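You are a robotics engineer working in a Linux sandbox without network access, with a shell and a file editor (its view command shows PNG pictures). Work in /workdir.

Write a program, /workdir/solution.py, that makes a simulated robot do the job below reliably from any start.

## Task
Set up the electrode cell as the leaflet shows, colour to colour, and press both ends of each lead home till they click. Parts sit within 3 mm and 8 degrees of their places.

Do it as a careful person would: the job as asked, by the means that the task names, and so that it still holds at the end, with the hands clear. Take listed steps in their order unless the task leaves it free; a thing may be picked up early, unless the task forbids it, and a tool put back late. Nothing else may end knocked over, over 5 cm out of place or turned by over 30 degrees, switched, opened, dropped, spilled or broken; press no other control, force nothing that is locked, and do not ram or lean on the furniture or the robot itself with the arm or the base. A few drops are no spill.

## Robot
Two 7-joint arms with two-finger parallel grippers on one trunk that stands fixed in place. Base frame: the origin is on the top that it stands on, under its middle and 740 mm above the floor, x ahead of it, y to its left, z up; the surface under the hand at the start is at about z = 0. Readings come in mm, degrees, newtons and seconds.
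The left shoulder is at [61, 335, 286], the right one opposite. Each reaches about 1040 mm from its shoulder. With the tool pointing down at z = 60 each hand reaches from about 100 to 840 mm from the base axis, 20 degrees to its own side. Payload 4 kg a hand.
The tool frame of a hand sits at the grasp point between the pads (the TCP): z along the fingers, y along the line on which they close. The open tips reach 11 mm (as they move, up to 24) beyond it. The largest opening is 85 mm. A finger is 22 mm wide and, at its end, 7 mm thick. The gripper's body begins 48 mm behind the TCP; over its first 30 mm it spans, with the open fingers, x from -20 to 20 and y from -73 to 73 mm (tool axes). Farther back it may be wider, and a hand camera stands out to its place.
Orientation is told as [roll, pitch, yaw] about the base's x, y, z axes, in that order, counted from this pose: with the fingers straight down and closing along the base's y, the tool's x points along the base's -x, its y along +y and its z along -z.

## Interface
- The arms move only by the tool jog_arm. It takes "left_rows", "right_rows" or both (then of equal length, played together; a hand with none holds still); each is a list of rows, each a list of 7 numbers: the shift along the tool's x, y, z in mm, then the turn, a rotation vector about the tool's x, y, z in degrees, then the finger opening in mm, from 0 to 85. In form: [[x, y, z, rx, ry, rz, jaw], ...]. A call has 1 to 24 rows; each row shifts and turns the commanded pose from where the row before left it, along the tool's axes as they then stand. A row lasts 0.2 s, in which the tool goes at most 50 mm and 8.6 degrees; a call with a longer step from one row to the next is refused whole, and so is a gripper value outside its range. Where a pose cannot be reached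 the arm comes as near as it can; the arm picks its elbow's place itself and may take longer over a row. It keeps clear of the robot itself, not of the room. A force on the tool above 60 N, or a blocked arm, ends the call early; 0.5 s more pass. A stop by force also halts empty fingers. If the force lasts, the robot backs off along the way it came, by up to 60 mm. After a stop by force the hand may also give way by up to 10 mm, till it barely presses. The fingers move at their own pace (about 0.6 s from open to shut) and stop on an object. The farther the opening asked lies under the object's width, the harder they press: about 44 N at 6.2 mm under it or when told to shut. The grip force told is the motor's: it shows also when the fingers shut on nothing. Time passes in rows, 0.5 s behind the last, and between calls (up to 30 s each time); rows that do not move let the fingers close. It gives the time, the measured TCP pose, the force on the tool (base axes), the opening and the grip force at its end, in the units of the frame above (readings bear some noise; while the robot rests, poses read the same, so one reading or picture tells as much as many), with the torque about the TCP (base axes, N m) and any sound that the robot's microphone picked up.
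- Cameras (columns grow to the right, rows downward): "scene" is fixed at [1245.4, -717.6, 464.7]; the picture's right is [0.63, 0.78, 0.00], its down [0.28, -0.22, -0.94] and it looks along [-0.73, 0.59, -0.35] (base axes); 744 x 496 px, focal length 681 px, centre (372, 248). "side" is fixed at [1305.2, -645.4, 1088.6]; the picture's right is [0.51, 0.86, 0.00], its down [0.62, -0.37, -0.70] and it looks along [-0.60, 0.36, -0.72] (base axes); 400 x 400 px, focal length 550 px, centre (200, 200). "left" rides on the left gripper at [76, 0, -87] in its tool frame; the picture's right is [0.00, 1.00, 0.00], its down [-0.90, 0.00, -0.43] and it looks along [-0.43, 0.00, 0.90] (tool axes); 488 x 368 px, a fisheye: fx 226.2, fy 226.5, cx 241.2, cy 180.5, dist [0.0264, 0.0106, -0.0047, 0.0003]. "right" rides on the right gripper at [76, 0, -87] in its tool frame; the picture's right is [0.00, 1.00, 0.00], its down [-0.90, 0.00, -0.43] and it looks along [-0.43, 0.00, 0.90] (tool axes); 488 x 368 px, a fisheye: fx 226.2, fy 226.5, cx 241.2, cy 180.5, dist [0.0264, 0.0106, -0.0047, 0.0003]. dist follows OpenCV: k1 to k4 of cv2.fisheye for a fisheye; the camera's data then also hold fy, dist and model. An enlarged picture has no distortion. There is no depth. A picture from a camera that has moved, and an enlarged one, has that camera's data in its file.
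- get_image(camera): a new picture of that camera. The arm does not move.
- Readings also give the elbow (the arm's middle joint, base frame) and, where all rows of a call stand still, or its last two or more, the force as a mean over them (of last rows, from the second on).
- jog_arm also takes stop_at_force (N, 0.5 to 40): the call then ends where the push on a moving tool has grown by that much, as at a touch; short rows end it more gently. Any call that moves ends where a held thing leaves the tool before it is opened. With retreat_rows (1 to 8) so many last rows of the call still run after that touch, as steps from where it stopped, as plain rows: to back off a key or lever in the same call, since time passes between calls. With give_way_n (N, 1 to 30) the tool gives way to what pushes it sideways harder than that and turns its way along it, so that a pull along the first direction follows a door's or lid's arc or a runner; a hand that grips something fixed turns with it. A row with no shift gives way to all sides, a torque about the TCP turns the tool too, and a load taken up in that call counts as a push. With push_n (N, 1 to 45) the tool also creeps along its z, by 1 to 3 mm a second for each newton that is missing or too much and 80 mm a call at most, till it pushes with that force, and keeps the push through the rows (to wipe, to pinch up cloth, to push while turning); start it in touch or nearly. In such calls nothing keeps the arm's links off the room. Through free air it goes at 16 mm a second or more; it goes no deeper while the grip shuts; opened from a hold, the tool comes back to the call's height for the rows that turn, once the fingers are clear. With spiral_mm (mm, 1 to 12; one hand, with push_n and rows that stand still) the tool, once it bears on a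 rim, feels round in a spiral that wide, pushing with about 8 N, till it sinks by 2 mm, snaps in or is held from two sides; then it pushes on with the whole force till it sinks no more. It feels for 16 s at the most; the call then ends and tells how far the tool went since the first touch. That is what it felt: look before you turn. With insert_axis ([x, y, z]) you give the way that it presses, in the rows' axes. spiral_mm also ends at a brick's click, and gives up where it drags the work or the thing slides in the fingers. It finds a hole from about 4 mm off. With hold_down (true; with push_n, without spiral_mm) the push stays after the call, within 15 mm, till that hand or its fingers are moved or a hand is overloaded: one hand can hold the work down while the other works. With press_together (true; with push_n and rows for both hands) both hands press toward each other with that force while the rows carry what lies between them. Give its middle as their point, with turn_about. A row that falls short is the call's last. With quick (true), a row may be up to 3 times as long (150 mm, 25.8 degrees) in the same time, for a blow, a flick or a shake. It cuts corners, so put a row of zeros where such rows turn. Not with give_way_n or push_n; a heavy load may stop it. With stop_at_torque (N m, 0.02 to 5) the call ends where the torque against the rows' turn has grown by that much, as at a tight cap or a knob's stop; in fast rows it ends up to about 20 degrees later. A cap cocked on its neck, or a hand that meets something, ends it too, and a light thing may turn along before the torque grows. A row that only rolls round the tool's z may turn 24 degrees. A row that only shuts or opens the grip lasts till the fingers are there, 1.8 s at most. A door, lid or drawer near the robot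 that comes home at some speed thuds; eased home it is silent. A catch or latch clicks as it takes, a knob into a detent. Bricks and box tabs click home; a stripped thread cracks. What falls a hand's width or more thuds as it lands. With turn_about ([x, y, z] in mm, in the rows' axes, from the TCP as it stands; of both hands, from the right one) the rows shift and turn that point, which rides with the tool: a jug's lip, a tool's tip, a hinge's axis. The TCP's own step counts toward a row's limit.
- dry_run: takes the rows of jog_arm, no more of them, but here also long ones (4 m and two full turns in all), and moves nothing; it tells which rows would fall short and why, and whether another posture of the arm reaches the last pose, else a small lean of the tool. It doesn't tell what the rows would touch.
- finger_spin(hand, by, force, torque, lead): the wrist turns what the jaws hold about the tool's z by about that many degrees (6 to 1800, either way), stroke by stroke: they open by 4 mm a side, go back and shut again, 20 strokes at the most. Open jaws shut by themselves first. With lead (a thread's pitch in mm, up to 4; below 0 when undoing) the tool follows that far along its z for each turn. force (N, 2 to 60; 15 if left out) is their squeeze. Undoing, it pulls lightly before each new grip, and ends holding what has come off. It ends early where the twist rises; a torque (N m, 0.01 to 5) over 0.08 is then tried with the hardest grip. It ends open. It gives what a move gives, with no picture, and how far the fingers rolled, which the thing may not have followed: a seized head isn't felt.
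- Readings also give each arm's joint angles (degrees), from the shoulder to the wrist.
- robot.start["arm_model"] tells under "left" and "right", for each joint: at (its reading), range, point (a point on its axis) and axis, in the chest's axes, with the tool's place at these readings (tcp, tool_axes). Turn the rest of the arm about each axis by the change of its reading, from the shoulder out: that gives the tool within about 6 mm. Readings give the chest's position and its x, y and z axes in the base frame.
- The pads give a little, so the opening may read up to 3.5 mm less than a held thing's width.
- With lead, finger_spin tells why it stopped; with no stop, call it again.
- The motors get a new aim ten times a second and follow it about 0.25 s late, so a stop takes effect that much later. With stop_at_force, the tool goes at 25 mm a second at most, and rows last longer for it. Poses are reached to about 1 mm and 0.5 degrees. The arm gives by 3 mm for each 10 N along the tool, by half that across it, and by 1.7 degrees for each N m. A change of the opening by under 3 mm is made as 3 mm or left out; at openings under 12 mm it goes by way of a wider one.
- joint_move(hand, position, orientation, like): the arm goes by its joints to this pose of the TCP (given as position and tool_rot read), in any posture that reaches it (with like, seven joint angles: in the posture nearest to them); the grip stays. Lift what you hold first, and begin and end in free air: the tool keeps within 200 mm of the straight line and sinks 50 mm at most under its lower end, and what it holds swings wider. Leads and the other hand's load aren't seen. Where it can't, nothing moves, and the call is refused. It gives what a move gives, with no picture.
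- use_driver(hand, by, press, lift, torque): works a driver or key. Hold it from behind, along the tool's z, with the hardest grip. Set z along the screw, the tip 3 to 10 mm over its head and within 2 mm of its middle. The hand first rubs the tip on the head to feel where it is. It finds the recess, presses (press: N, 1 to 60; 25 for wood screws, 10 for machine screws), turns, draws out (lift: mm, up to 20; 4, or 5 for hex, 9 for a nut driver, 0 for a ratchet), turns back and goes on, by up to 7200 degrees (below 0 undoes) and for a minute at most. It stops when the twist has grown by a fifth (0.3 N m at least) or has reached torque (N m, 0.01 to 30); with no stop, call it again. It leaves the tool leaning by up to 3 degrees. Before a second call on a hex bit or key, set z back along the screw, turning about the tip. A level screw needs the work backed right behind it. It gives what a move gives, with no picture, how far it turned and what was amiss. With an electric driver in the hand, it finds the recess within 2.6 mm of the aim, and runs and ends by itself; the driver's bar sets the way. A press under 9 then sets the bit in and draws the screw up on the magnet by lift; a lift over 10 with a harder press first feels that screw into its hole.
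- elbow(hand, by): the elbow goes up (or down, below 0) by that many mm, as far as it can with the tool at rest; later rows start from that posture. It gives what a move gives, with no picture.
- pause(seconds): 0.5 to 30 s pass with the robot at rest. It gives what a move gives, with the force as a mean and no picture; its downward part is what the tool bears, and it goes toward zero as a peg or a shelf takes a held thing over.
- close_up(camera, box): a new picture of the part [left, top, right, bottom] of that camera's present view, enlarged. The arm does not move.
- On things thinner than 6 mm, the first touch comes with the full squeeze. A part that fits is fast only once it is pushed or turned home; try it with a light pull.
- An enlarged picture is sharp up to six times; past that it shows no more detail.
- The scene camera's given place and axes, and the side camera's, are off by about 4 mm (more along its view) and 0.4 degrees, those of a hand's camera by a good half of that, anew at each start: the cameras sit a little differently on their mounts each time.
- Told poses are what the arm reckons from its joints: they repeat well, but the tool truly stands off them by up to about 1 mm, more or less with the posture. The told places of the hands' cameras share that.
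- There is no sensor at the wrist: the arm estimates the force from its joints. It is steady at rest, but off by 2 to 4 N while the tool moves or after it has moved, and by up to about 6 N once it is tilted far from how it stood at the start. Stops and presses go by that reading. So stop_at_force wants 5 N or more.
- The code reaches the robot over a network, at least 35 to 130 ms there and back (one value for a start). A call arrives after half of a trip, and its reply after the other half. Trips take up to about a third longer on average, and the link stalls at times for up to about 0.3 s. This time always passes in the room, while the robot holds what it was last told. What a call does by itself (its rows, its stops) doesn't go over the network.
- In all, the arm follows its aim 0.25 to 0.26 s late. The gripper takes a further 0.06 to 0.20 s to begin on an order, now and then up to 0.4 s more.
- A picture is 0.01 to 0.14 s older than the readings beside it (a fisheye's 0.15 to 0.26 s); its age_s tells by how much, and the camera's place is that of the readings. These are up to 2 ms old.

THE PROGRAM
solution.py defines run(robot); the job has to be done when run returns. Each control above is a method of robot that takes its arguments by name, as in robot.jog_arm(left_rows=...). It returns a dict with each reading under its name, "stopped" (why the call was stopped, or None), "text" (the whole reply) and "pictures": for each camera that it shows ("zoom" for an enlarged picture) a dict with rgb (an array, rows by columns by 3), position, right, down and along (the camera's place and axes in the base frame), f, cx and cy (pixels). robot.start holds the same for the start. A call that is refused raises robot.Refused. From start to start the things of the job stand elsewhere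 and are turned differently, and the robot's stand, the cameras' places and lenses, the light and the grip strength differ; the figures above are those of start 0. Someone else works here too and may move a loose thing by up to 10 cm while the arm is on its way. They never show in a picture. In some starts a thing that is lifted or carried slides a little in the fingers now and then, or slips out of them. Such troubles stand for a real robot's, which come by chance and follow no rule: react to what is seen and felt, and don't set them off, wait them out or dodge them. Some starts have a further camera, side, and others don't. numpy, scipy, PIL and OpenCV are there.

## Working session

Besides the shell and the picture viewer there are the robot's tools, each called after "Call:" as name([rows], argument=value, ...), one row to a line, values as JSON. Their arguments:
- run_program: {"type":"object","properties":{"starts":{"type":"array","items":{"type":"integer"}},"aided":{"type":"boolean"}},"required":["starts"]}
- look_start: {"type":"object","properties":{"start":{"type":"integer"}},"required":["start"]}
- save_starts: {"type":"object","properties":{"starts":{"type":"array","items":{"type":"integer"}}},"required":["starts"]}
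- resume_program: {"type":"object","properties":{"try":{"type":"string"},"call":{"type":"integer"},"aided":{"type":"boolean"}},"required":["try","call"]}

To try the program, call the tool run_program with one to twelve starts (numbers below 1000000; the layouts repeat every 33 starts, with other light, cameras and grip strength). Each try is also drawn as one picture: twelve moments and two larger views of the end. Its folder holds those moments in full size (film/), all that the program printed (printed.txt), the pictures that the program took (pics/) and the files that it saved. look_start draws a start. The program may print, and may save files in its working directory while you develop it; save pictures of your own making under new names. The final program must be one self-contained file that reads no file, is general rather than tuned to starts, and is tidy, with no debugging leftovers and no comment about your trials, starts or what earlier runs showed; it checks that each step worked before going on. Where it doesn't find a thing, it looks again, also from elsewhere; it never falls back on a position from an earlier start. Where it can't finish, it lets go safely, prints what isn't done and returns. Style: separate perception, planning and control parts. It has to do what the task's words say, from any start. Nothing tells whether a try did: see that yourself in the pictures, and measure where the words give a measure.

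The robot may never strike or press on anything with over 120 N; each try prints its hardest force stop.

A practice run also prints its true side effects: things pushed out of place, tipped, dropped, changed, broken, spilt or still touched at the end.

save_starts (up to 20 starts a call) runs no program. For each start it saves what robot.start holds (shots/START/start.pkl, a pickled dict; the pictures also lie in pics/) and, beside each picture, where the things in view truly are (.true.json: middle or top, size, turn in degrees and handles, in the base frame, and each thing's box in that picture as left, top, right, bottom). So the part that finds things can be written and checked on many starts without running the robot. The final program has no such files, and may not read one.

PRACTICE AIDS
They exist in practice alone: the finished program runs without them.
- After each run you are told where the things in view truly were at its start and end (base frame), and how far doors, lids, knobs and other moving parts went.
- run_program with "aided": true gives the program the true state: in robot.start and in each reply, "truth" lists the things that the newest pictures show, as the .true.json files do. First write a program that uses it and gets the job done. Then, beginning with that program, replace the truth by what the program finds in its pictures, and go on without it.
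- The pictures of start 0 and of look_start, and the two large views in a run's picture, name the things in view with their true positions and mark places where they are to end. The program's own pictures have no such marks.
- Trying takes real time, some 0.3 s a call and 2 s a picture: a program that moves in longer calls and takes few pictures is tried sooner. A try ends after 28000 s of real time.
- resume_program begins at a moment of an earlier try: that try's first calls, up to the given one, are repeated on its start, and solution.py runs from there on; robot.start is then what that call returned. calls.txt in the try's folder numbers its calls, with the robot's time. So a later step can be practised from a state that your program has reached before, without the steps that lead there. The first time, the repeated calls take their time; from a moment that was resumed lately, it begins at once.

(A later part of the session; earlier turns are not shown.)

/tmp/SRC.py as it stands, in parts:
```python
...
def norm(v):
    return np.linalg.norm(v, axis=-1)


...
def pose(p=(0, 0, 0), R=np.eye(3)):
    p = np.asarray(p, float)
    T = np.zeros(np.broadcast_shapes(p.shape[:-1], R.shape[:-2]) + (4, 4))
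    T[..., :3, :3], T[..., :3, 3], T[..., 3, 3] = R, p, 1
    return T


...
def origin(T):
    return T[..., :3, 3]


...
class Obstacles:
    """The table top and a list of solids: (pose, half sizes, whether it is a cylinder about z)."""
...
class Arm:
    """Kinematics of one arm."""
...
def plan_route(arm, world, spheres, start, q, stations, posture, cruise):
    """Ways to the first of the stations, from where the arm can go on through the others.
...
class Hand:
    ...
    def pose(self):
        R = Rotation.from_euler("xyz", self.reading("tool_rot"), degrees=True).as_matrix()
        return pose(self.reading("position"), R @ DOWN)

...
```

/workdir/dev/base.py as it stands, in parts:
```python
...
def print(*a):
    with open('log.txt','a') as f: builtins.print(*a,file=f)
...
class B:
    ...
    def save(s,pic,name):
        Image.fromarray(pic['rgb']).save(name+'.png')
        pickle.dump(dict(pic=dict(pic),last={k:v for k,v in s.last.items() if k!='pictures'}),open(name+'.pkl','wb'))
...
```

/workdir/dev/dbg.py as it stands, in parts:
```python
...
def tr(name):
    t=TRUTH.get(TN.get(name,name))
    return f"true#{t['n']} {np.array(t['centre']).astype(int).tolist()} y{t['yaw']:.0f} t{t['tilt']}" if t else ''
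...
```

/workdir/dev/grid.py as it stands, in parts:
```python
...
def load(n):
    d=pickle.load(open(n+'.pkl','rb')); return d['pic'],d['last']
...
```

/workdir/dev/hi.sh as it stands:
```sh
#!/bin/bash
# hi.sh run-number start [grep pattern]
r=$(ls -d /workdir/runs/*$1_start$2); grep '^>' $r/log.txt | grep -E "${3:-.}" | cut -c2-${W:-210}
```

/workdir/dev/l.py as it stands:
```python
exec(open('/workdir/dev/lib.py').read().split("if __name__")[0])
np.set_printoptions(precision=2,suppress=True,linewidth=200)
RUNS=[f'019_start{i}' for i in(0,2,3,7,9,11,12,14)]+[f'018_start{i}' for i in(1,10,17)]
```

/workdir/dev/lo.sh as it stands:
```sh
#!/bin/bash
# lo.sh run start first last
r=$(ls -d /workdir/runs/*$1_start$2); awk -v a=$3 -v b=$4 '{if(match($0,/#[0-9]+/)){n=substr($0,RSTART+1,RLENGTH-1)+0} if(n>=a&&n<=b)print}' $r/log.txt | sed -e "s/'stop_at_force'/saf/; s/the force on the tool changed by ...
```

View /tmp/v.png

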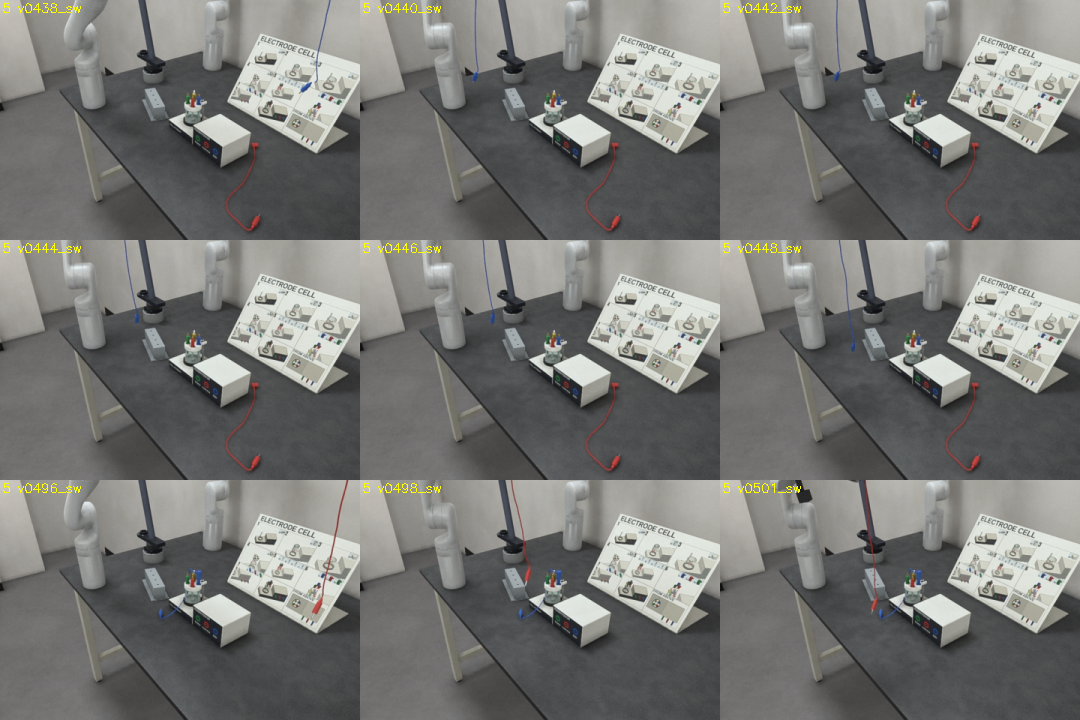

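```bash
cd /workdir; cat > dev/tr.py <<'E'
import pickle,glob,sys
# tr.py RUN_START first last names(short, comma)  : truth changes over time
r,s=sys.argv[1].split('_'); a,b=int(sys.argv[2]),int(sys.argv[3]); last={}
for f in sorted(glob.glob(f'/workdir/runs/{r}_start{s}/v/v*.pkl')):
    n=int(f.split('/')[-1][1:5])
    if not a<=n<=b: continue
    t=pickle.load(open(f,'rb'))['truth']; out=[]
    for k in t:
        sh=''.join(w[0] for w in k.split())
        if len(sys.argv)>4 and sh not in sys.argv[4].split(','): continue
        c=[int(x) for x in t[k]['centre']]
        if k not in last or max(abs(x-y) for x,y in zip(c,last[k]))>4: out.append(f"{sh}{c}t{t[k]['tilt']}".replace(' ','')); last[k]=c
    if out: print(f.split('/')[-1][1:24],*out)
E
python dev/tr.py 031_5 340 390 gp,gc,bp,bc,rp,rc; dev/lo.sh 031 5 374 386; python dev/tr.py 031_8 310 660 gp,gc,bp,bc,rp,rc; python dev/tr.py 031_14 300 380 gp,gc,bp,bc,rp,rc
```

```text
0345_in_hand-green-elec gc[454,-117,65]t0 gc[734,-246,7]t90 gp[843,-203,6]t90 rc[655,-10,8]t90 rp[859,-147,6]t90 bc[518,28,8]t90 bp[801,-18,6]t90
0387_inspect_end-blue-c gc[543,-1755,-730]t90 gp[485,-1866,-734]t90 rc[661,-16,7]t90 rp[867,-243,6]t90 bc[583,-317,9]t90 bp[758,-69,6]t90
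  #374 t536.3 r8 [514.9, 26.0, 27.7] [0, -18, 173] F [-0.4, 0.8, 1.5] o 21.8 {saf: 6.0} 
  #375 t537.5 r1 [514.9, 26.0, 27.7] [0, -18, 173] F [-0.4, 0.7, 1.5] o 14.7  ['heard: thud']
  #376 t539.4 r7 [515.0, 26.1, 63.6] [0, -18, 173] F [-0.5, 0.2, -0.9] o 14.7 {saf: 12} ['heard: thud']
>  #376 take blue connector  
  #377 t544.0 r20 [580.5, -307.6, 64.6] [-1, -15, 83] F [0.2, 0.4, -0.2] o 14.7  
  #378 t545.0 r2 [580.3, -307.4, 57.7] [-1, -15, 83] F [0.8, 0.7, 0.7] o 14.7 {saf: 6.0} 
  #379 t545.7 r1 [580.6, -307.6, 53.5] [0, -15, 83] F [0.6, -0.8, 0.4] o 14.7 {saf: 6.0} 
  #380 t549.3 r14 [581.0, -307.3, 28.1] [0, -15, 83] F [0.2, -0.1, 2.1] o 14.7 {saf: 6.0} ["STOP 14 (right hand): the force on the tool changed by as much as was asked; the commanded pose now lies on the row's line, as far along a
  #381 t550.1 r1 [581.0, -307.3, 28.1] [0, -15, 83] F [-0.1, -0.1, 1.7] o 14.7  
  #382 t551.1 r1 [581.0, -307.2, 28.0] [0, -15, 83] F [-0.2, -0.2, 1.7] o 27.2  
  #383 t552.2 r3 [580.1, -312.7, 48.0] [0, -15, 83] F [0.1, 1.2, -1.6] o 27.2  
  #384 t553.1 r1 [578.7, -320.4, 76.0] [0, -15, 83] F [-0.1, 0.7, 0.3] o 27.2  
>   #384 let_go blue connector  [ 580.6 -311.9    7.4]z[-0.12, -0.99, -0.0]y-6.9  true#384 [583, -317, 9] y9 t90 
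>  #384 put_down blue connector  
> #384 fetch blue connector  
  #385 t554.9 r6 [546.8, -298.0, 171.1] [-7, -6, 120] F [1.1, -0.5, 0.0] o 27.2  
0318_check-green-electr gc[545,117,65]t0 gc[273,114,8]t90 gp[276,250,6]t90 rc[212,363,8]t90 rp[274,164,6]t90 bc[379,329,7]t90 bp[252,67,6]t90
0347_inspect_end-blue-c bc[476,356,7]t90 bp[255,74,6]t90
0365_sw.pkl bc[250,47,607]t1 bp[283,36,229]t21
0367_sw.pkl bc[620,360,600]t1 bp[576,322,230]t36
0369_sw.pkl bp[606,358,222]t27
0371_sw.pkl bp[619,373,220]t23
0373_sw.pkl bp[626,382,220]t22
0375_sw.pkl bc[620,359,499]t1 bp[630,386,120]t21
0387_check-blue-connect bc[474,360,10]t98 bp[592,398,6]t90
0425_inspect_end-green- bc[494,355,11]t81
0451_inspect_end-green- gc[657,265,7]t90 gp[289,240,6]t90 rp[378,254,6]t90
0469_sw.pkl gc[272,232,612]t2 gp[234,211,238]t11 rp[379,248,6]t90
0471_sw.pkl gc[672,346,605]t2 gp[843,387,256]t24
0473_sw.pkl gp[604,324,238]t17
0475_sw.pkl gp[653,337,227]t8
0477_sw.pkl gp[677,344,225]t4
0479_sw.pkl gc[672,346,505]t2 gp[696,348,124]t1
0482_in_hand-green-conn gc[561,129,173]t2 gp[668,250,7]t88
0485_in_hand-green-conn gc[562,135,170]t1
0514_check-green-connec gc[560,135,250]t81 gp[663,254,6]t90
0517_check-green-connec gc[520,108,239]t104
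0520_check-green-connec gc[481,87,202]t129
0526_check-green-connec gc[498,110,229]t119
0529_check-green-connec gc[559,135,249]t81
0532_inspect_end-green- gc[507,108,288]t98 gp[656,242,10]t71
0535_inspect_end-green- gc[456,71,248]t95 gp[657,222,9]t71
0538_inspect_end-green- gc[528,108,293]t84
0541_attempt-green-conn gc[487,132,286]t95 gp[647,233,9]t71
0544_inspect_end-green- gc[598,210,162]t98 gp[648,238,6]t90
0547_inspect_end-green- gc[592,127,120]t97
0550_inspect_end-green- gc[550,252,138]t82 gp[648,248,6]t90
0553_inspect_end-green- gc[463,14,137]t106 gp[646,222,6]t90
0556_inspect_end-green- gc[528,9,167]t83
0559_inspect_end-green- gc[574,-5,170]t74 gp[626,214,8]t78
0562_inspect_end-green- gc[479,139,200]t85
0565_inspect_end-green- gc[461,229,203]t68 gp[621,221,6]t90
0568_inspect_end-green- gc[529,227,180]t57
0571_survey-.pkl gc[468,166,427]t87 gp[436,185,65]t7
0574_survey-.pkl gc[238,165,426]t80 gp[241,181,55]t6
0577_survey-.pkl gc[678,179,389]t93 gp[768,174,35]t11
0580_survey-.pkl gc[562,15,389]t93 gp[606,-22,30]t5
0583_survey-.pkl gc[416,261,400]t79 gp[467,275,38]t4
0586_survey-.pkl gc[324,266,386]t68 gp[410,225,22]t32
0589_survey-.pkl gc[645,182,372]t107 gp[717,170,23]t26
0592_survey-.pkl gc[535,34,371]t107 gp[517,-6,23]t28
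0595_inspect_end-red-co gc[276,329,152]t90 gp[493,37,16]t53
0598_inspect_end-red-co gc[316,421,117]t74 gp[478,124,41]t90
0601_inspect_end-red-co gc[224,468,133]t88 gp[453,243,6]t90
0606_refine-red-connect gc[682,358,-729]t135 gp[396,588,-734]t90
0622_inspect_end-red-co rc[362,315,7]t90
0639_sw.pkl rc[390,231,607]t3 rp[417,218,230]t6
0641_sw.pkl rc[374,347,600]t3 rp[418,263,235]t14
0643_sw.pkl rp[414,310,224]t6
0645_sw.pkl rp[411,332,222]t3
0647_sw.pkl rp[409,344,221]t3
0649_sw.pkl rc[375,347,500]t3 rp[408,355,121]t4
0652_in_hand-red-connec rc[533,131,175]t3 rp[479,277,6]t90
0304_check-green-electr gc[455,-117,65]t0 gc[594,-4,8]t90 gp[744,-241,6]t90 rc[830,-13,7]t90 rp[840,-179,6]t90 bc[744,-38,8]t90 bp[844,6,6]t90
0334_inspect_end-green- gc[641,-359,9]t90
0353_sw.pkl gc[751,-227,613]t3 gp[743,-187,243]t23
0355_sw.pkl gc[404,-339,605]t3 gp[385,-330,230]t17
0357_sw.pkl gp[378,-331,230]t17
0363_sw.pkl gc[404,-340,505]t3 gp[373,-329,130]t17
0366_in_hand-green-conn gc[439,-133,174]t3 gp[393,-266,6]t90
```

```bash
cd /workdir; ls runs/031_start5 runs/031_start5/film | head -40 | tr '\n' ' '; dev/lo.sh 031 5 367 375; python - <<'E'
import pickle,glob,numpy as np,collections
mx=collections.defaultdict(float)
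for r in glob.glob('/workdir/runs/0[23]*'):
    for f in glob.glob(r+'/v/v*.pkl')[::3]:
        t=pickle.load(open(f,'rb'))['truth']
        for c in('red','green','blue'):
            if c+' plug' in t and c+' connector' in t and t[c+' plug']['n']==t[c+' connector']['n']:
                k=r.split('start')[1]+c[0]; mx[k]=max(mx[k],np.linalg.norm(np.subtract(t[c+' plug']['centre'],t[c+' connector']['centre'])))
print({k:int(v) for k,v in sorted(mx.items())})
E
RAW=1 python dev/ov.py 2 0.8 031_5:0011,0008,0014,0017 2>&1 | tail -1; ls runs/031_start5/v | head -8
```

```text
runs/031_start5: calls.txt film film.png log.txt pics printed.txt solution.py v  runs/031_start5/film: 00_0s.png 01_36s.png 02_94s.png 03_133s.png 04_187s.png 05_293s.png 06_410s.png 07_628s.png 08_740s.png 09_866s.png 10_1072s.png 11_1248s.png > #367 inspect_end blue connector = True [518.6  25.6   6.7]z[0.99, -0.12, -0.06]y84.2 d[ 4.  -0.2 -1. ] true#367 [518, 28, 8] y86 t90 
> #367 plan_install blue connector = Plan(13.7 tilt 90 G[-9.7 20.6 -0.5] to [ 468.1 -102.6  148.1]z[0.0, -0.0, 1.0]y159.1) 
> #367 plan_fetch blue connector = Plan(5.2 tilt 75 G[-5.5 20.2 -4.9] to [ 580.6 -312.     7.5]z[-0.12, -0.99, 0.0]y-6.7) 
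  #368 t526.7 r1 [482.4, 54.9, 170.1] [15, -19, -122] F [-1.3, -0.9, -1.2] o 22.1  
  #369 t529.9 r13 [534.6, 24.1, 86.5] [0, -18, 173] F [-0.4, 0.5, 1.3] o 21.8  
>      share 0.76
>   #371 refine blue connector = True [518.2  25.4   6.7]z[0.99, -0.09, -0.06]y85.7 d[-0.4 -0.1 -0. ] true#371 [518, 28, 8] y86 t90 
  #372 t532.8 r5 [526.2, 25.1, 62.8] [0, -18, 173] F [0.0, -0.2, 0.7] o 21.8 {saf: 6.0} 
  #373 t534.1 r4 [520.4, 24.8, 46.9] [0, -19, 173] F [0.4, -0.4, 0.4] o 21.8 {saf: 6.0} 
  #374 t536.3 r8 [514.9, 26.0, 27.7] [0, -18, 173] F [-0.4, 0.8, 1.5] o 21.8 {saf: 6.0} 
  #375 t537.5 r1 [514.9, 26.0, 27.7] [0, -18, 173] F [-0.4, 0.7, 1.5] o 14.7  ['heard: thud']
{'0b': 248, '0g': 287, '0r': 188, '10b': 108, '10g': 145, '10r': 336, '11b': 352, '11g': 293, '11r': 349, '12b': 334, '12g': 319, '12r': 341, '13b': 313, '13g': 299, '13r': 168, '14b': 330, '14g': 280, '14r': 392, '16b': 267, '16g': 289, '16r': 239, '19b': 335, '19g': 163, '19r': 126, '2b': 68, '2g': 284, '2r': 272, '33b': 79, '33g': 53, '33r': 188, '3b': 214, '3g': 167, '3r': 168, '5b': 369, '5g': 125, '5r': 377, '8b': 379, '8g': 380, '8r': 380}
plan367.pk
plan393.pk
plan425.pk
plan483.pk
start.pk
v0008_survey-.pkl
v0011_survey-.pkl
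v0014_survey-.pkl
```

```bash
cd /workdir; python - <<'E'
from PIL import Image
import glob
fs=['runs/031_start5/film/06_410s.png','runs/031_start5/film/07_628s.png']
ims=[Image.open(f) for f in fs]; print(ims[0].size)
ims=[i.crop((250,170,700,470)).resize((675,450)) for i in ims]
W=Image.new('RGB',(1350,450)); [W.paste(i,(675*k,0)) for k,i in enumerate(ims)]; W.save('/tmp/v.png')
E
```

```text
(640, 400)
```

View /tmp/v.png

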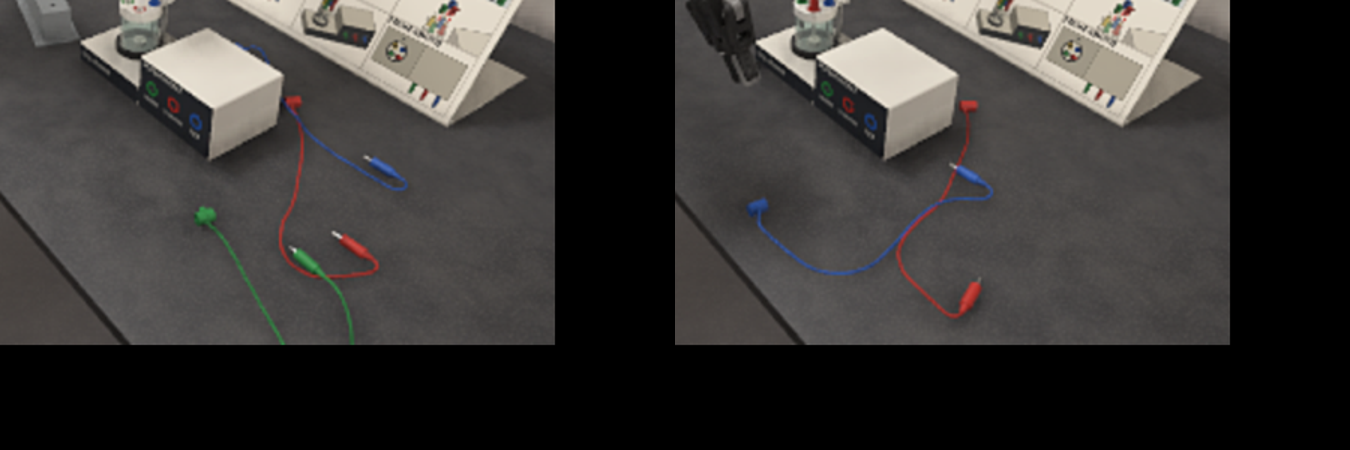

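```bash
cd /workdir; W=200 dev/hi.sh 031 8 . | awk '/#34[0-9] /{f=1} /#526/{f=0} f' | grep -v REFUSED | cut -c1-190; dev/lo.sh 031 8 500 512 | grep -v '^>' | cut -c1-150
```

```text
   #344 let_go blue connector  [478.9 357.7   9.4]z[-0.48, 0.88, -0.0]y-151.4  true#344 [476, 356, 7] y-144 t90 
  #344 put_down blue connector  
 #344 fetch blue connector  
      ends ['blue connector']  [90, 0, 0]
 #353 inspect_end blue connector = True [478.1 357.4   8.9]z[-0.58, 0.81, 0.02]y-144.2 d[-0.8 -0.4 -0.5] true#353 [476, 356, 7] y-144 t90 
 #353 plan_install blue connector = Plan(5.7 tilt 75 G[ 2.3 20.9 -4.9] to [530.  102.4 147.5]z[0.0, -0.01, 1.0]y111.3) 
      share 0.79
  #357 refine blue connector = True [477.9 357.5   8.9]z[-0.59, 0.81, 0.02]y-143.7 d[-0.2  0.1 -0. ] true#357 [476, 356, 7] y-144 t90 
 #362 take blue connector  
 #374 lay_out blue connector  
     no route left [597.8 360.8 495.5] [509.8  96.6 168.8]
 #375 insert blue connector TROUBLE the hand finds no way true#375 [620, 359, 499] y71 t1
     no route left [597.8 360.8 495.5] [509.8  96.6 168.8]
 #375 insert blue connector TROUBLE the hand finds no way true#375 [620, 359, 499] y71 t1
#375 attempt blue connector TROUBLE the hand finds no way true#375 [620, 359, 499] y71 t1
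 #384 let_go blue connector  [477.8 357.3   8.7]z[-0.58, 0.82, 0.02]y-144.5  true#384 [474, 360, 10] y-135 t98 
#384 put_down blue connector  
      share 0.06
      share 0.07
      share 0.10
 #393 check blue connector = False [477.8 357.3   8.7]z[-0.58, 0.82, 0.02]y-144.5  true#393 [474, 360, 10] y-135 t98 
      ends ['blue connector'] {'blue connector'} [163, 0, 0]
      ends ['blue connector', 'blue plug']  [166, 0, 0]
 #411 inspect_end blue connector = True [475.5 361.8   9.3]z[0.72, -0.64, 0.27]y36.5 d[-2.2  4.5  0.6] true#411 [474, 360, 10] y-135 t98 cpu3
 #411 plan_install blue connector = Plan(6.1 tilt 75 G[-13.   16.8  -4.8] to [530.  102.4 147.5]z[0.0, -0.01, 1.0]y66.3) 
      share 0.69
  #415 refine blue connector = True [476.  361.3   9.3]z[0.71, -0.65, 0.27]y35.7 d[ 0.4 -0.5  0. ] true#415 [474, 360, 10] y-135 t98 
 #422 take blue connector TROUBLE the fingers don't hold the blue connector true#422 [494, 355, 11] y-144 t81
#422 attempt blue connector TROUBLE the fingers don't hold the blue connector true#422 [494, 355, 11] y-144 t81
      ends ['green connector', 'green plug']  [11, 267, 228]
 #431 inspect_end green connector = True [275.1 115.4   8.6]z[-0.5, 0.86, 0.05]y-150.5 d[-0.9 -1.6  1.2] true#431 [273, 114, 8] y-150 t90 
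 #431 plan_install green connector = Plan(inf) 
 #431 plan_fetch green connector = Plan(3.7 tilt -27 G[-2.4 21.3  1.1] to [658.4 268.4   7.5]z[-0.5, 0.86, 0.0]y-149.8) 
      share 0.77
   #435 refine green connector = True [275.1 115.8   8.6]z[-0.53, 0.85, 0.05]y-149.0 d[ 0.   0.4 -0. ] true#435 [273, 114, 8] y-150 t90 
  #440 take green connector  
   #448 let_go green connector  [657.8 268.4   8.1]z[-0.51, 0.86, -0.0]y-149.5  true#448 [657, 265, 7] y-119 t90 
  #448 put_down green connector  
 #448 fetch green connector  
      ends ['green connector']  [0, 111, 0]
 #457 inspect_end green connector = True [657.5 267.5   8.1]z[-0.87, 0.49, -0.03]y-119.7 d[-0.3 -0.9  0.1] true#457 [657, 265, 7] y-119 t90 
 #457 plan_install green connector = Plan(5.0 tilt -90 G[  4.3  18.5 -10.5] to [556.8 130.1 147.4]z[0.01, 0.0, 1.0]y1.3) 
      share 0.72
  #461 refine green connector = True [657.6 267.4   8.1]z[-0.87, 0.49, -0.03]y-119.9 d[ 0.1 -0.1 -0. ] true#461 [657, 265, 7] y-119 t90 
 #466 take green connector  
 #478 lay_out green connector  
      share 0.43
  #482 in_hand green connector = [-12.9   0.   23.3]z[-1.0, -0.0, -0.05]y89.3 
      share 0.62
  #485 in_hand green connector = [-13.5   0.1  23.2]z[-1.0, -0.0, -0.05]y89.3 
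      share 0.57
      share 0.12
      share 0.02
  #488 misaim green connector = [-0.2 -0.3 -0.9] 
     press [-0.   0.1  0. ] 11.1:8 6.0:4 5.2:7 3.9:7 -3.9:-2 -4.4:0 -4.6:3 -4.8:5 -4.7:8
     press [ 0.4  2.3 -0. ] -4.7:8 -4.9:11 -7.4:11/6
  #511 let_go green connector  [556.9 131.2 133.7]z[0.01, 0.0, 1.0]y6.4  true#511 [567, 201, 124] y20 t31 
 #511 insert green connector = False 
      share 0.06
      share 0.13
      share 0.12
 #520 check green connector = False [556.9 131.2 133.7]z[0.01, 0.0, 1.0]y6.4  true#520 [481, 87, 202] y-103 t129 
#520 attempt green connector TROUBLE the green connector isn't in its seat true#520 [481, 87, 202] y-103 t129
      share 0.13
      share 0.06
      share 0.06
 #529 check green connector = False [556.9 131.2 133.7]z[0.01, 0.0, 1.0]y6.4  true#529 [559, 135, 249] y-26 t81 
      ends []  [105, 167, 16]
 #538 inspect_end green connector = False [556.9 131.2 133.7]z[0.01, 0.0, 1.0]y6.4  true#538 [528, 108, 293] y-117 t84 
      ends []  [0, 33, 0]
 #550 inspect_end green connector = False 
      ends []  [17, 24, 35]
 #559 inspect_end green connector = False 
      ends []  [49, 158, 166]
 #568 inspect_end green connector = False 
 #580 survey  = [4] 
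 #592 survey  = [4] 
#592 attempt green connector TROUBLE the green connector isn't found true#592 [535, 34, 371] y-101 t107
      ends ['red connector']  [0, 0, 182]
 #601 inspect_end red connector = True [206.7 363.7   8.6]z[0.11, -0.99, -0.07]y6.7 d[-1.8 -1.5  0.9] true#601 [211, 364, 8] y8 t90 
 #601 plan_install red connector = Plan(inf) 
 #601 plan_fetch red connector = Plan(5.6 tilt -153 G[ 6.2 19.3 -3.4] to [358.4 313.3   7.5]z[0.59, -0.81, 0.0]y36.3) 
      share 0.42
   #606 refine red connector = True [207.2 363.8   8.4]z[0.13, -0.99, -0.07]y7.8 d[ 0.6  0.1 -0.2] true#606 [211, 364, 8] y8 t90 
  #611 take red connector  
   #619 let_go red connector  [358.1 313.3   8.4]z[0.59, -0.81, 0.0]y36.3  true#619 [362, 315, 7] y35 t90 
  #619 put_down red connector  
 #619 fetch red connector  
      ends ['red connector', 'red plug']  [24, 0, 298]
 #628 inspect_end red connector = True [358.3 313.6   7.7]z[0.55, -0.83, -0.07]y32.7 d[ 0.2  0.3 -0.7] true#628 [362, 315, 7] y35 t90 
 #628 plan_install red connector = Plan(5.4 tilt 75 G[ 3.4 20.7 -4.9] to [529.9 128.4 148.1]z[0.0, 0.0, 1.0]y36.3) 
      share 0.73
  #632 refine red connector = True [358.6 312.9   7.6]z[0.56, -0.83, -0.07]y33.2 d[ 0.3 -0.7 -0.1] true#632 [362, 315, 7] y35 t90 
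 #637 take red connector  
 #648 lay_out red connector  
      share 0.51
  #652 in_hand red connector = [11.6  0.7 16.2]z[0.89, -0.0, -0.46]y-94.3 
      share 0.76
  #655 in_hand red connector = [11.4  0.3 16.2]z[0.89, -0.0, -0.46]y-94.4 
      share 0.26
      share 0.00
      share 0.00
  #658 misaim red connector = [0. 0. 0.] 
     press [ 0.5 -0.3 -0. ] 11.1:0 10.9:4 10.7:8 10.6:10
     press [ 0.5 -0.1 -0. ] 11.8:0 11.3:1 10.9:4 10.7:10
     press [-0.7 -0.4  0. ] 11.0:0 9.8:-0 8.5:1 6.9:3 6.3:5 5.6:7 4.3:12
     press [ 0.5 -0.6 -0. ] 4.3:12 1.4:9!
  #690 let_go red connector  [530.1 130.1 149.8]z[0.0, 0.0, 1.0]y41.3  true#690 [532, 137, 148] y89 t2 
 #690 insert red connector = True 
      share 0.73
 #693 check red connector = True [531.3 133.5 147.6]z[0.04, 0.0, 1.0]y41.3 d[ 1.3  3.5 -2.2] true#693 [532, 137, 148] y89 t2 
#693 attempt red connector  cpu7
      share 0.08
      share 0.05
      share 0.12
 #702 check blue connector = False [476.  361.3   9.3]z[0.71, -0.65, 0.27]y35.7  true#702 [494, 355, 11] y-143 t81 
      ends ['blue plug', 'blue connector']  [173, 0, 61]
 #711 inspect_end blue connector = True [495.6 357.4  10.7]z[-0.47, 0.85, 0.25]y-141.9 d[19.7 -3.9  1.4] true#711 [494, 355, 11] y-143 t81 
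 #711 plan_install blue connector = Plan(8.4 tilt 75 G[11.1 17.8 -4.9] to [530.  102.4 147.5]z[0.0, -0.01, 1.0]y136.3) 
 #711 plan_fetch blue connector = Plan(4.9 tilt 75 G[11.6 18.6 -8.6] to [538.4 313.4   7.5]z[-0.49, 0.87, 0.0]y-150.7) 
      share 0.73
   #715 refine blue connector = True [495.  357.6  10.6]z[-0.49, 0.84, 0.25]y-140.9 d[-0.7  0.3 -0. ] true#715 [494, 355, 11] y-143 t81 
  #720 take blue connector  
   #728 let_go blue connector  [538.2 313.6   9.5]z[-0.49, 0.87, 0.0]y-151.0  true#728 [532, 309, 9] y-142 t89 
  #728 put_down blue connector  
 #728 fetch blue connector  
      ends ['blue plug', 'blue connector']  [348, 0, 170]
 #737 inspect_end blue connector = True [533.4 310.6   7.9]z[-0.57, 0.82, 0.01]y-144.8 d[-4.8 -3.1 -1.6] true#737 [532, 309, 9] y-142 t89 
 #737 plan_install blue connector = Plan(8.0 tilt 75 G[ 7.6 19.6 -4.9] to [530.  102.4 147.5]z[0.0, -0.01, 1.0]y126.3) 
      share 0.79
  #741 refine blue connector = True [533.1 310.6   7.8]z[-0.6, 0.8, 0.01]y-143.1 d[-0.3  0.  -0. ] true#741 [532, 309, 9] y-142 t89 
 #745 take blue connector TROUBLE something is under the fingers true#745 [536, 306, 8] y-146 t90
#745 attempt blue connector TROUBLE something is under the fingers true#745 [536, 306, 8] y-146 t90
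      share 0.06
      share 0.11
      share 0.09
 #754 check blue connector = False [533.1 310.6   7.8]z[-0.6, 0.8, 0.01]y-143.1  true#754 [536, 306, 8] y-146 t90 
      ends ['blue connector', 'blue plug']  [227, 0, 140]
 #763 inspect_end blue connector = True [537.4 307.9   7.8]z[-0.53, 0.84, -0.04]y-148.6 d[ 4.3 -2.6 -0. ] true#763 [536, 306, 8] y-146 t90 
 #763 plan_install blue connector = Plan(10.5 tilt -60 G[ 7.5 19.6 -2.4] to [530.  102.4 147.5]z[0.0, -0.01, 1.0]y141.3) 
 #763 plan_fetch blue connector = Plan(4.6 tilt -90 G[  6.7  17.6 -14.5] to [538.4 313.4   7.5]z[-0.53, 0.85, 0.0]y-147.7) 
      share 0.78
   #768 refine blue connector = True [537.5 307.6   7.7]z[-0.55, 0.84, -0.04]y-147.8 d[ 0.1 -0.4 -0. ] true#768 [536, 306, 8] y-146 t90 
  #773 take blue connector  
   #781 let_go blue connector  [539.2 313.3   7.3]z[-0.53, 0.85, -0.0]y-147.9  true#781 [536, 311, 8] y-143 t90 
  #781 put_down blue connector  
 #781 fetch blue connector  
      ends ['blue connector', 'blue plug']  [214, 0, 109]
 #790 inspect_end blue connector = True [537.7 313.    8.5]z[-0.57, 0.82, 0.02]y-144.6 d[-1.5 -0.3  1.2] true#790 [536, 311, 8] y-143 t90 
 #790 plan_install blue connector = Plan(9.7 tilt -60 G[ 7.2 20.  -0.2] to [530.  102.4 147.5]z[0.0, -0.01, 1.0]y141.3) 
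 #790 plan_fetch blue connector = Plan(4.6 tilt -90 G[  6.6  18.3 -14.5] to [538.4 313.4   7.5]z[-0.57, 0.82, 0.0]y-145.0) 
      share 0.73
   #795 refine blue connector = True [538.  312.4   8.4]z[-0.59, 0.81, 0.02]y-143.7 d[ 0.2 -0.6 -0. ] true#795 [536, 311, 8] y-143 t90 
  #800 take blue connector  
   #808 let_go blue connector  [538.7 313.1   8.3]z[-0.57, 0.82, -0.0]y-145.3  true#808 [536, 311, 8] y-141 t90 
  #808 put_down blue connector  
 #808 fetch blue connector  
      ends ['blue connector', 'blue plug']  [220, 0, 131]
 #817 inspect_end blue connector = True [537.7 313.2   8.1]z[-0.61, 0.79, 0.03]y-141.7 d[-1.   0.1 -0.2] true#817 [536, 311, 8] y-141 t90 
 #817 plan_install blue connector = Plan(10.7 tilt -60 G[ 9.9 18.9 -2.2] to [530.  102.4 147.5]z[0.0, -0.01, 1.0]y146.3) 
      share 0.83
  #821 refine blue connector = True [537.4 312.6   8.2]z[-0.62, 0.78, 0.03]y-140.9 d[-0.4 -0.6  0. ] true#821 [536, 311, 8] y-141 t90 
 #826 take blue connector  
 #833 lay_out blue connector  
      share 0.55
  #837 in_hand blue connector = [-13.   -0.2  18.3]z[-0.86, 0.0, -0.51]y74.7 
      share 0.76
      share 0.66
      share 0.64
  #840 misaim blue connector = [1.6 2.8 0.5] 
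     press [-0.2  0.1  0. ] 11.6:0 9.7:0 8.6:2 7.1:4 6.0:5 5.3:9
     press [ 0.2 -0.1 -0. ] 5.3:9 4.8:9 3.6:12 -0.1:9!
  #857 let_go blue connector  [531.6 105.1 148.6]z[0.01, -0.01, 1.0]y146.2  true#857 [529, 106, 148] y166 t1 
 #857 insert blue connector = True 
      share 0.73
 #860 check blue connector = True [531.2 105.4 147.6]z[-0.01, -0.03, 1.0]y146.2 d[-0.4  0.3 -1. ] true#860 [529, 106, 148] y166 t1 
#860 attempt blue connector  cpu10
      share 0.16
      share 0.07
      share 0.05
 #869 check green connector = False 
 #881 survey  = [4] 
 #893 survey  = [4] 
#893 attempt green connector TROUBLE the green connector isn't found true#893 [682, 358, -729] y126 t135
      share 0.15
      share 0.07
      share 0.06
 #902 check green connector = False 
 #914 survey  = [4] 
 #926 survey  = [4] 
#926 attempt green connector TROUBLE the green connector isn't found true#926 [682, 358, -729] y126 t135
      share 0.16
      share 0.07
      share 0.06
 #935 check green connector = False 
 #947 survey  = [4] 
 #959 survey  = [4] 
#959 attempt green connector TROUBLE the green connector isn't found true#959 [682, 358, -729] y126 t135
      share 0.16
      share 0.07
      share 0.06
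 #968 check green connector = False 
 #980 survey  = [4] 
 #992 survey  = [4] 
#992 attempt green connector TROUBLE the green connector isn't found true#992 [682, 358, -729] y126 t135
      share 0.16
      share 0.15
      share 0.07
 #1001 check green connector = False 
 #1013 survey  = [4] 
 #1025 survey  = [4] 
#1025 attempt green connector TROUBLE the green connector isn't found true#1025 [682, 358, -729] y126 t135
 EXC RuntimeError('dev limit') ['attempt:2189', 'g:2324', 'check:1811', 'look:1591', 'picture:1567', 'rest:1527', 'call:2263']
 end cpu 85 clock 1406.7
  #500 t703.9 l1 [559.6, 154.8, 130.4] [-8, -87, -89] F [-0.6, 3.2, 8.1] o 14.0  
  #501 t704.7 l1 [559.8, 155.3, 129.9] [-7, -87, -90] F [-1.0, 2.2, 10.2] o 14.0  
  #502 t705.4 l1 [559.9, 155.2, 129.7] [-6, -88, -91] F [-1.5, 3.0, 13.2] o 14.0  
  #503 t706.2 l1 [559.8, 155.5, 129.5] [-5, -88, -92] F [0.6, 2.7, 15.5] o 14.0  
  #504 t706.9 l1 [559.7, 155.7, 129.6] [-4, -88, -93] F [0.1, 3.6, 18.3] o 14.0  
  #505 t707.7 l1 [559.6, 156.0, 129.4] [-1, -88, -96] F [-0.4, 3.4, 21.1] o 14.0  
  #506 t708.5 l1 [560.0, 155.5, 126.9] [-2, -88, -95] F [-0.1, 6.0, 21.2] o 14.0  
  #508 t710.2 l1 [559.6, 154.9, 121.4] [-8, -87, -89] F [0.8, 2.0, 6.9] o 13.7  
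  #509 t711.2 l1 [558.8, 154.8, 120.9] [-6, -87, -91] F [0.4, 0.9, 5.7] o 22.2  
  #510 t712.4 l3 [560.8, 174.2, 121.8] [-8, -87, -89] F [-0.3, 0.0, 0.9] o 22.2  
  #511 t713.1 l1 [564.8, 203.7, 123.3] [-7, -87, -90] F [-0.9, -2.4, 2.1] o 22.2  
  #512 t715.7 l10 [556.7, 137.1, 252.7] [0, -13, -90] F [-1.5, -0.8, 0.9] o 22.2  
```

```bash
cd /workdir; ls runs/031_start8/v | awk '/v04[6-9]|v05[01]/' | tr '\n' ' '; RAW=1 python dev/ov.py 3 0.8 031_8:0463,0485,0487,0488,0514,0517
```

```text
v0461_refine-green-connector.pkl v0469_sw.pkl v0471_sw.pkl v0473_sw.pkl v0475_sw.pkl v0477_sw.pkl v0479_sw.pkl v0482_in_hand-green-connector.pkl v0485_in_hand-green-connector.pkl v0487_misaim-green-connector.pkl v0488_farmisaim-green-connector.pkl v0514_check-green-connector.pkl v0517_check-green-connector.pkl 
```

View /tmp/v.png

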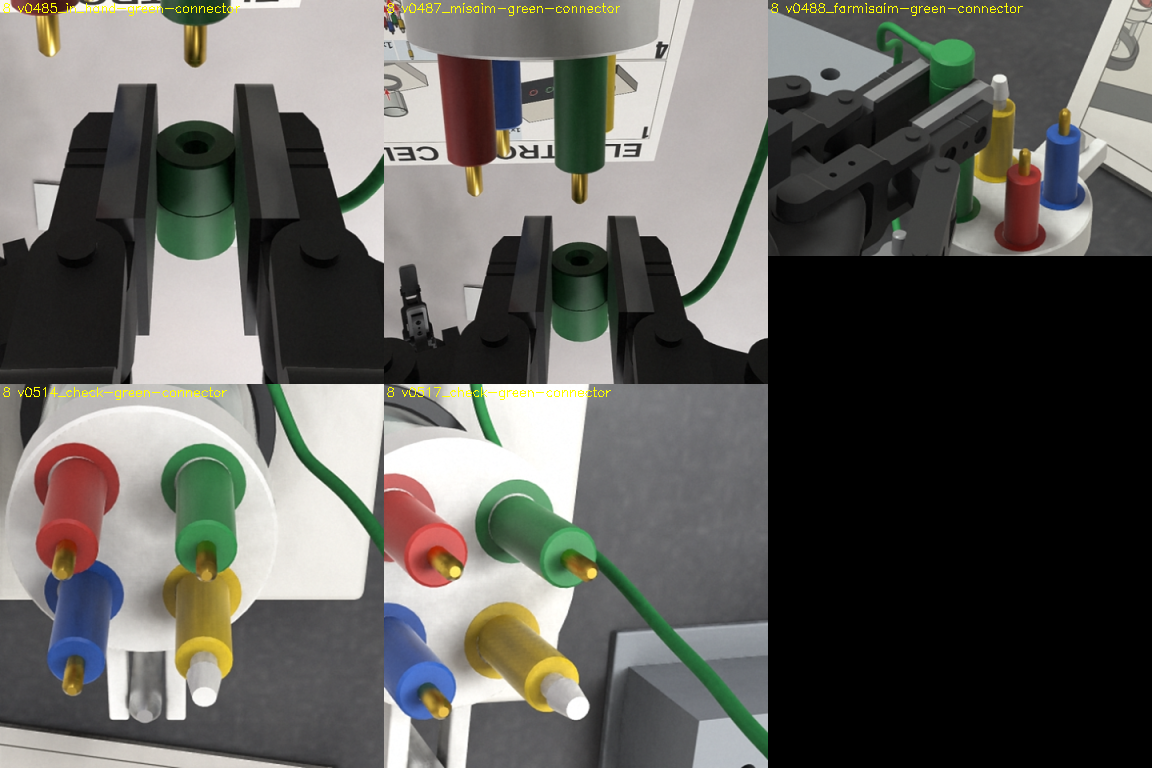

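```bash
cd /workdir; cat dev/l.py | head -30; python - <<'E'
import pickle,glob,numpy as np
d=pickle.load(open(glob.glob('/workdir/runs/031_start8/v/v0485*')[0],'rb')); print(d['truth']['green connector']); print(d['truth']['green electrode'])
for r in sorted(glob.glob('/workdir/runs/0[123]*')):
    fs=sorted(glob.glob(r+'/v/v*.pkl'))
    if len(fs)<20 or int(r.split('/')[-1][:3]) not in (18,19,23,24,25,31): continue
    first={};done=set();prev=0
    for f in fs:
        d=pickle.load(open(f,'rb')); t=d['truth']; n=int(f.split('/')[-1][1:5]); tag=f.split('/')[-1][6:-4]
        for k in t:
            c=np.array(t[k]['centre']); first.setdefault(k,c)
            if k not in done and np.linalg.norm(c-first[k])>25:
                done.add(k)
                key={'glass cell':'glass','stirring magnet':'magnet','cell lid':'lid','yellow gas tube':'yellow'}.get(k,k.split()[0])
                if abs(c[2]-first[k][2])<3 and key not in tag: print(r[-11:],prev,n,tag[:28],'|',k,first[k].astype(int),(c-first[k]).astype(int)[:2])
        prev=n
E
```

```text
exec(open('/workdir/dev/lib.py').read().split("if __name__")[0])
np.set_printoptions(precision=2,suppress=True,linewidth=200)
RUNS=[f'019_start{i}' for i in(0,2,3,7,9,11,12,14)]+[f'018_start{i}' for i in(1,10,17)]
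{'name': 'green connector', 'centre': [562.0, 135.0, 170.0], 'size': [22.0, 15.0, 21.0], 'yaw': -10.0, 'tilt': 1, 'foot_top_z': [160.0, 181.0], 'n': 485}
{'name': 'green electrode', 'centre': [558.0, 131.0, 106.0], 'size': [12.0, 12.0, 82.0], 'yaw': 173.0, 'tilt': 0, 'foot_top_z': [65.0, 147.0], 'n': 485}
023_start11 411 422 survey- | potentiostat [570 118  56] [  0 -30]
031_start14 468 484 inspect_end-blue-connector | red connector [830 -13   7] [-69  -9]
/031_start5 371 387 inspect_end-blue-connector | red plug [ 859 -147    6] [  8 -96]
/031_start5 371 387 inspect_end-blue-connector | red lead [ 786 -135    3] [-23 -42]
/031_start8 435 451 inspect_end-green-connector | red plug [274 164   6] [104  90]
/031_start8 562 565 inspect_end-green-connector | red lead [201 235   4] [82  3]
```

```bash
cd /workdir; cat dev/lib.py | head -40; grep -c REFUSED runs/0[23]*/log.txt | grep -v ':0' | tr '\n' ' '; grep -c joint runs/031*/log.txt | tr '\n' ' '; dev/lo.sh 031 8 362 376 | grep -v REFUSED | cut -c1-120; grep -n 'joint_move' runs/031_start8/calls.txt | head -5 | cut -c1-300
```

```text
import pickle,glob,sys,time,os
def src(*names):
    return ''.join(open(f).read() for f in sorted(glob.glob('/workdir/src/*.py')) if not names or os.path.basename(f)[0] in names)
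open('/tmp/SRC.py','w').write(src()); exec(compile(src(),'/tmp/SRC.py','exec'))
from PIL import Image
CAST={}; CORR={}
def raw(f):
    d=pickle.load(open(f,'rb')); p=d['pic']; p['rgb']=np.ascontiguousarray(cv2.imdecode(p['png'],1)[...,::-1]); return d
def loadv(f,correction=None):
    d=raw(f); p=d['pic']; run=f.split('/')[-3]
    if 'cast' not in d:
        if run not in CAST: CAST[run]=colour_cast(raw(sorted(glob.glob(os.path.dirname(f)+'/*_tile.pkl'))[1])['pic']['rgb'])
        d['cast']=CAST[run]
    v=View(p,d['tool']@(CORR.get(run,d['correction']) if correction is None else correction)@invert(d['tool']),d['cast']); v.rgb=p['rgb']; v.tool=d['tool']; v.opening=d['opening']
    v.truth=d['truth']; v.hand=d['hand']; v.name=os.path.basename(f)[:-4]; v.file=f; v.clock=d['clock']
    return v
def views(run,tag='',correction=None): return [loadv(f,correction) for f in sorted(glob.glob(f'/workdir/runs/{run}/v/v*_{tag}*.pkl'))]
def tile(ims,cols,scale=1,out='/tmp/v.png',names=None):
    ims=[(np.clip(i,0,1)*255).astype(np.uint8) if i.dtype!=np.uint8 else i for i in ims]
    ims=[np.dstack([i]*3) if i.ndim==2 else i for i in ims]
    ims=[cv2.resize(i,None,fx=scale,fy=scale,interpolation=cv2.INTER_AREA if scale<1 else cv2.INTER_CUBIC) if scale!=1 else i.copy() for i in ims]
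    H=max(i.shape[0] for i in ims);W=max(i.shape[1] for i in ims); rows=(len(ims)+cols-1)//cols
    s=np.zeros((H*rows,W*cols,3),np.uint8)
    for k,i in enumerate(ims):
        if names: cv2.putText(i,str(names[k]),(2,12),0,.42,(255,255,0))
        s[k//cols*H:k//cols*H+i.shape[0],k%cols*W:k%cols*W+i.shape[1]]=i
    Image.fromarray(s).save(out)
def dots(im,v,P,col=(0,255,255),r=1):
    for u in v.project(np.asarray(P,float).reshape(-1,3)):
        if np.all(np.abs(u)<5000): cv2.circle(im,tuple((u*16).astype(int).tolist()),r*12,col,-1,cv2.LINE_AA,4)
    return im
def show(v,model,T,im=None,col=(0,255,255),count=160):
    im=v.rgb.copy() if im is None else im
    return dots(im,v,carry(T,outline(model,carry(invert(T),v.eye),count)[0]),col)
if __name__=='__main__':
    V=[v for t in sys.argv[4:] or [''] for v in views(sys.argv[1],t)]
    tile([v.rgb for v in V],int(sys.argv[2]),float(sys.argv[3]),names=[v.name for v in V])
runs/030_start12/log.txt:12 runs/031_start2/log.txt:1 runs/031_start8/log.txt:12 runs/031_start0/log.txt:4 runs/031_start10/log.txt:0 runs/031_start12/log.txt:2 runs/031_start13/log.txt:0 runs/031_start14/log.txt:1 runs/031_start16/log.txt:1 runs/031_start19/log.txt:0 runs/031_start2/log.txt:6 runs/031_start3/log.txt:0 runs/031_start33/log.txt:0 runs/031_start5/log.txt:1 runs/031_start8/log.txt:14   #362 t510.3 l8 [481.2, 354.0, 65.4] [0, -14, -54] F [-0.5, -0.1, 1.6] o 14.8 {saf: 12} 
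> #362 take blue connector  
  #363 t515.7 l24 [332.3, 170.8, 410.8] [51, 11, 163] F [1.3, 0.4, -1.4] o 14.8  
  #364 t518.9 l13 [251.4, 69.8, 602.6] [-4, 76, 71] F [-0.5, 0.5, 0.3] o 14.8  
  #366 t522.7 l15 [597.7, 361.6, 595.5] [-2, 75, 163] F [0.7, -0.6, 4.9] o 14.8  
  #374 t528.4 l7 [597.8, 360.8, 495.5] [-2, 76, 163] F [2.0, -0.8, 4.2] o 14.8  
> #374 lay_out blue connector  
>     no route left [597.8 360.8 495.5] [509.8  96.6 168.8]
> #375 insert blue connector TROUBLE the hand finds no way true#375 [620, 359, 499] y71 t1
>     no route left [597.8 360.8 495.5] [509.8  96.6 168.8]
> #375 insert blue connector TROUBLE the hand finds no way true#375 [620, 359, 499] y71 t1
>#375 attempt blue connector TROUBLE the hand finds no way true#375 [620, 359, 499] y71 t1
  #376 t534.8 l24 [493.2, 353.3, 112.2] [10, -17, -72] F [-0.1, -0.3, 2.8] o 14.8  
468:468 679.1 s joint_move
873:873 1206.9 s joint_move
```

```bash
cd /workdir; cat > dev/rt.py <<'E'
exec(open('/workdir/dev/l.py').read())
for a in sys.argv[1:]:
    r,s=a.split('_'); D=f'/workdir/runs/{r}_start{s}/v/'
    st=pickle.load(open(D+'start.pk','rb'))
    for f in sorted(glob.glob(D+'route*.pk'))[:1]:
        d=pickle.load(open(f,'rb')); arm=Arm(st['arm_model'][d['hand']],pose(st['chest position'],np.array(st['chest axes']).T)); W=Obstacles(d['solids'])
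        print(a,f[-12:],'q',np.degrees(d['q']).round(),'want',np.degrees(d['po']).round())
        for legs in plan_route(arm,W,d['sp'],d['start'],d['q'],d['st'],d['po'],d['cruise']):
            print('  ',[(origin(T).round().tolist(),np.degrees(q).round().tolist()) if q is not None else len(T) for T,q in legs])
print(np.degrees(arm.limits).round().tolist())
E
python dev/rt.py 031_8 030_12 | cut -c1-330; grep -h REFUSED runs/0*/log.txt | sort | uniq -c
```

```text
031_8 /route375.pk q [-18.  -2.   5. 117. -99.  37. 113.] want [ 63.  49.   0. 125. -80. -74.   7.]
   [0, ([609.0, 276.0, 268.0], [9.0, 13.0, 3.0, 120.0, -93.0, 0.0, 79.0]), ([562.0, 212.0, 168.0], [36.0, 29.0, 2.0, 123.0, -87.0, -37.0, 45.0]), ([510.0, 97.0, 200.0], [63.0, 44.0, -0.0, 125.0, -81.0, -73.0, 11.0]), 2]
   [0, ([610.0, 274.0, 290.0], [9.0, 11.0, 3.0, 120.0, -94.0, 1.0, 82.0]), ([566.0, 207.0, 201.0], [36.0, 24.0, 2.0, 122.0, -88.0, -36.0, 50.0]), ([510.0, 97.0, 240.0], [62.0, 38.0, -0.0, 125.0, -83.0, -72.0, 18.0]), 4]
   [0, ([613.0, 272.0, 319.0], [9.0, 9.0, 3.0, 119.0, -95.0, 1.0, 85.0]), ([572.0, 199.0, 245.0], [35.0, 19.0, 1.0, 121.0, -90.0, -35.0, 56.0]), ([510.0, 97.0, 290.0], [62.0, 30.0, -0.0, 123.0, -86.0, -72.0, 28.0]), 7]
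   [0, ([618.0, 271.0, 355.0], [9.0, 6.0, 3.0, 118.0, -96.0, 1.0, 89.0]), ([582.0, 190.0, 302.0], [35.0, 14.0, 1.0, 119.0, -93.0, -35.0, 65.0]), ([510.0, 97.0, 350.0], [62.0, 22.0, -1.0, 120.0, -90.0, -71.0, 40.0]), 10]
   [0, ([625.0, 271.0, 399.0], [8.0, 3.0, 3.0, 116.0, -98.0, 1.0, 94.0]), ([594.0, 183.0, 371.0], [35.0, 9.0, 1.0, 115.0, -96.0, -36.0, 74.0]), ([510.0, 97.0, 420.0], [62.0, 14.0, -1.0, 114.0, -94.0, -72.0, 55.0]), 13]
   [0, ([633.0, 273.0, 436.0], [8.0, 2.0, 3.0, 114.0, -99.0, 0.0, 98.0]), ([605.0, 179.0, 431.0], [35.0, 6.0, 1.0, 111.0, -98.0, -36.0, 82.0]), ([510.0, 97.0, 480.0], [62.0, 10.0, -1.0, 107.0, -98.0, -73.0, 67.0]), 16]
[[-175.0, 175.0], [-126.0, 126.0], [-175.0, 175.0], [12.0, 145.0], [-175.0, 175.0], [-117.0, 117.0], [-175.0, 175.0]]
     12   REFUSED close_up was refused: -112 is not a number from 0 to 496
     13 > REFUSED joint_move was refused: it found no way there; nothing moved
```

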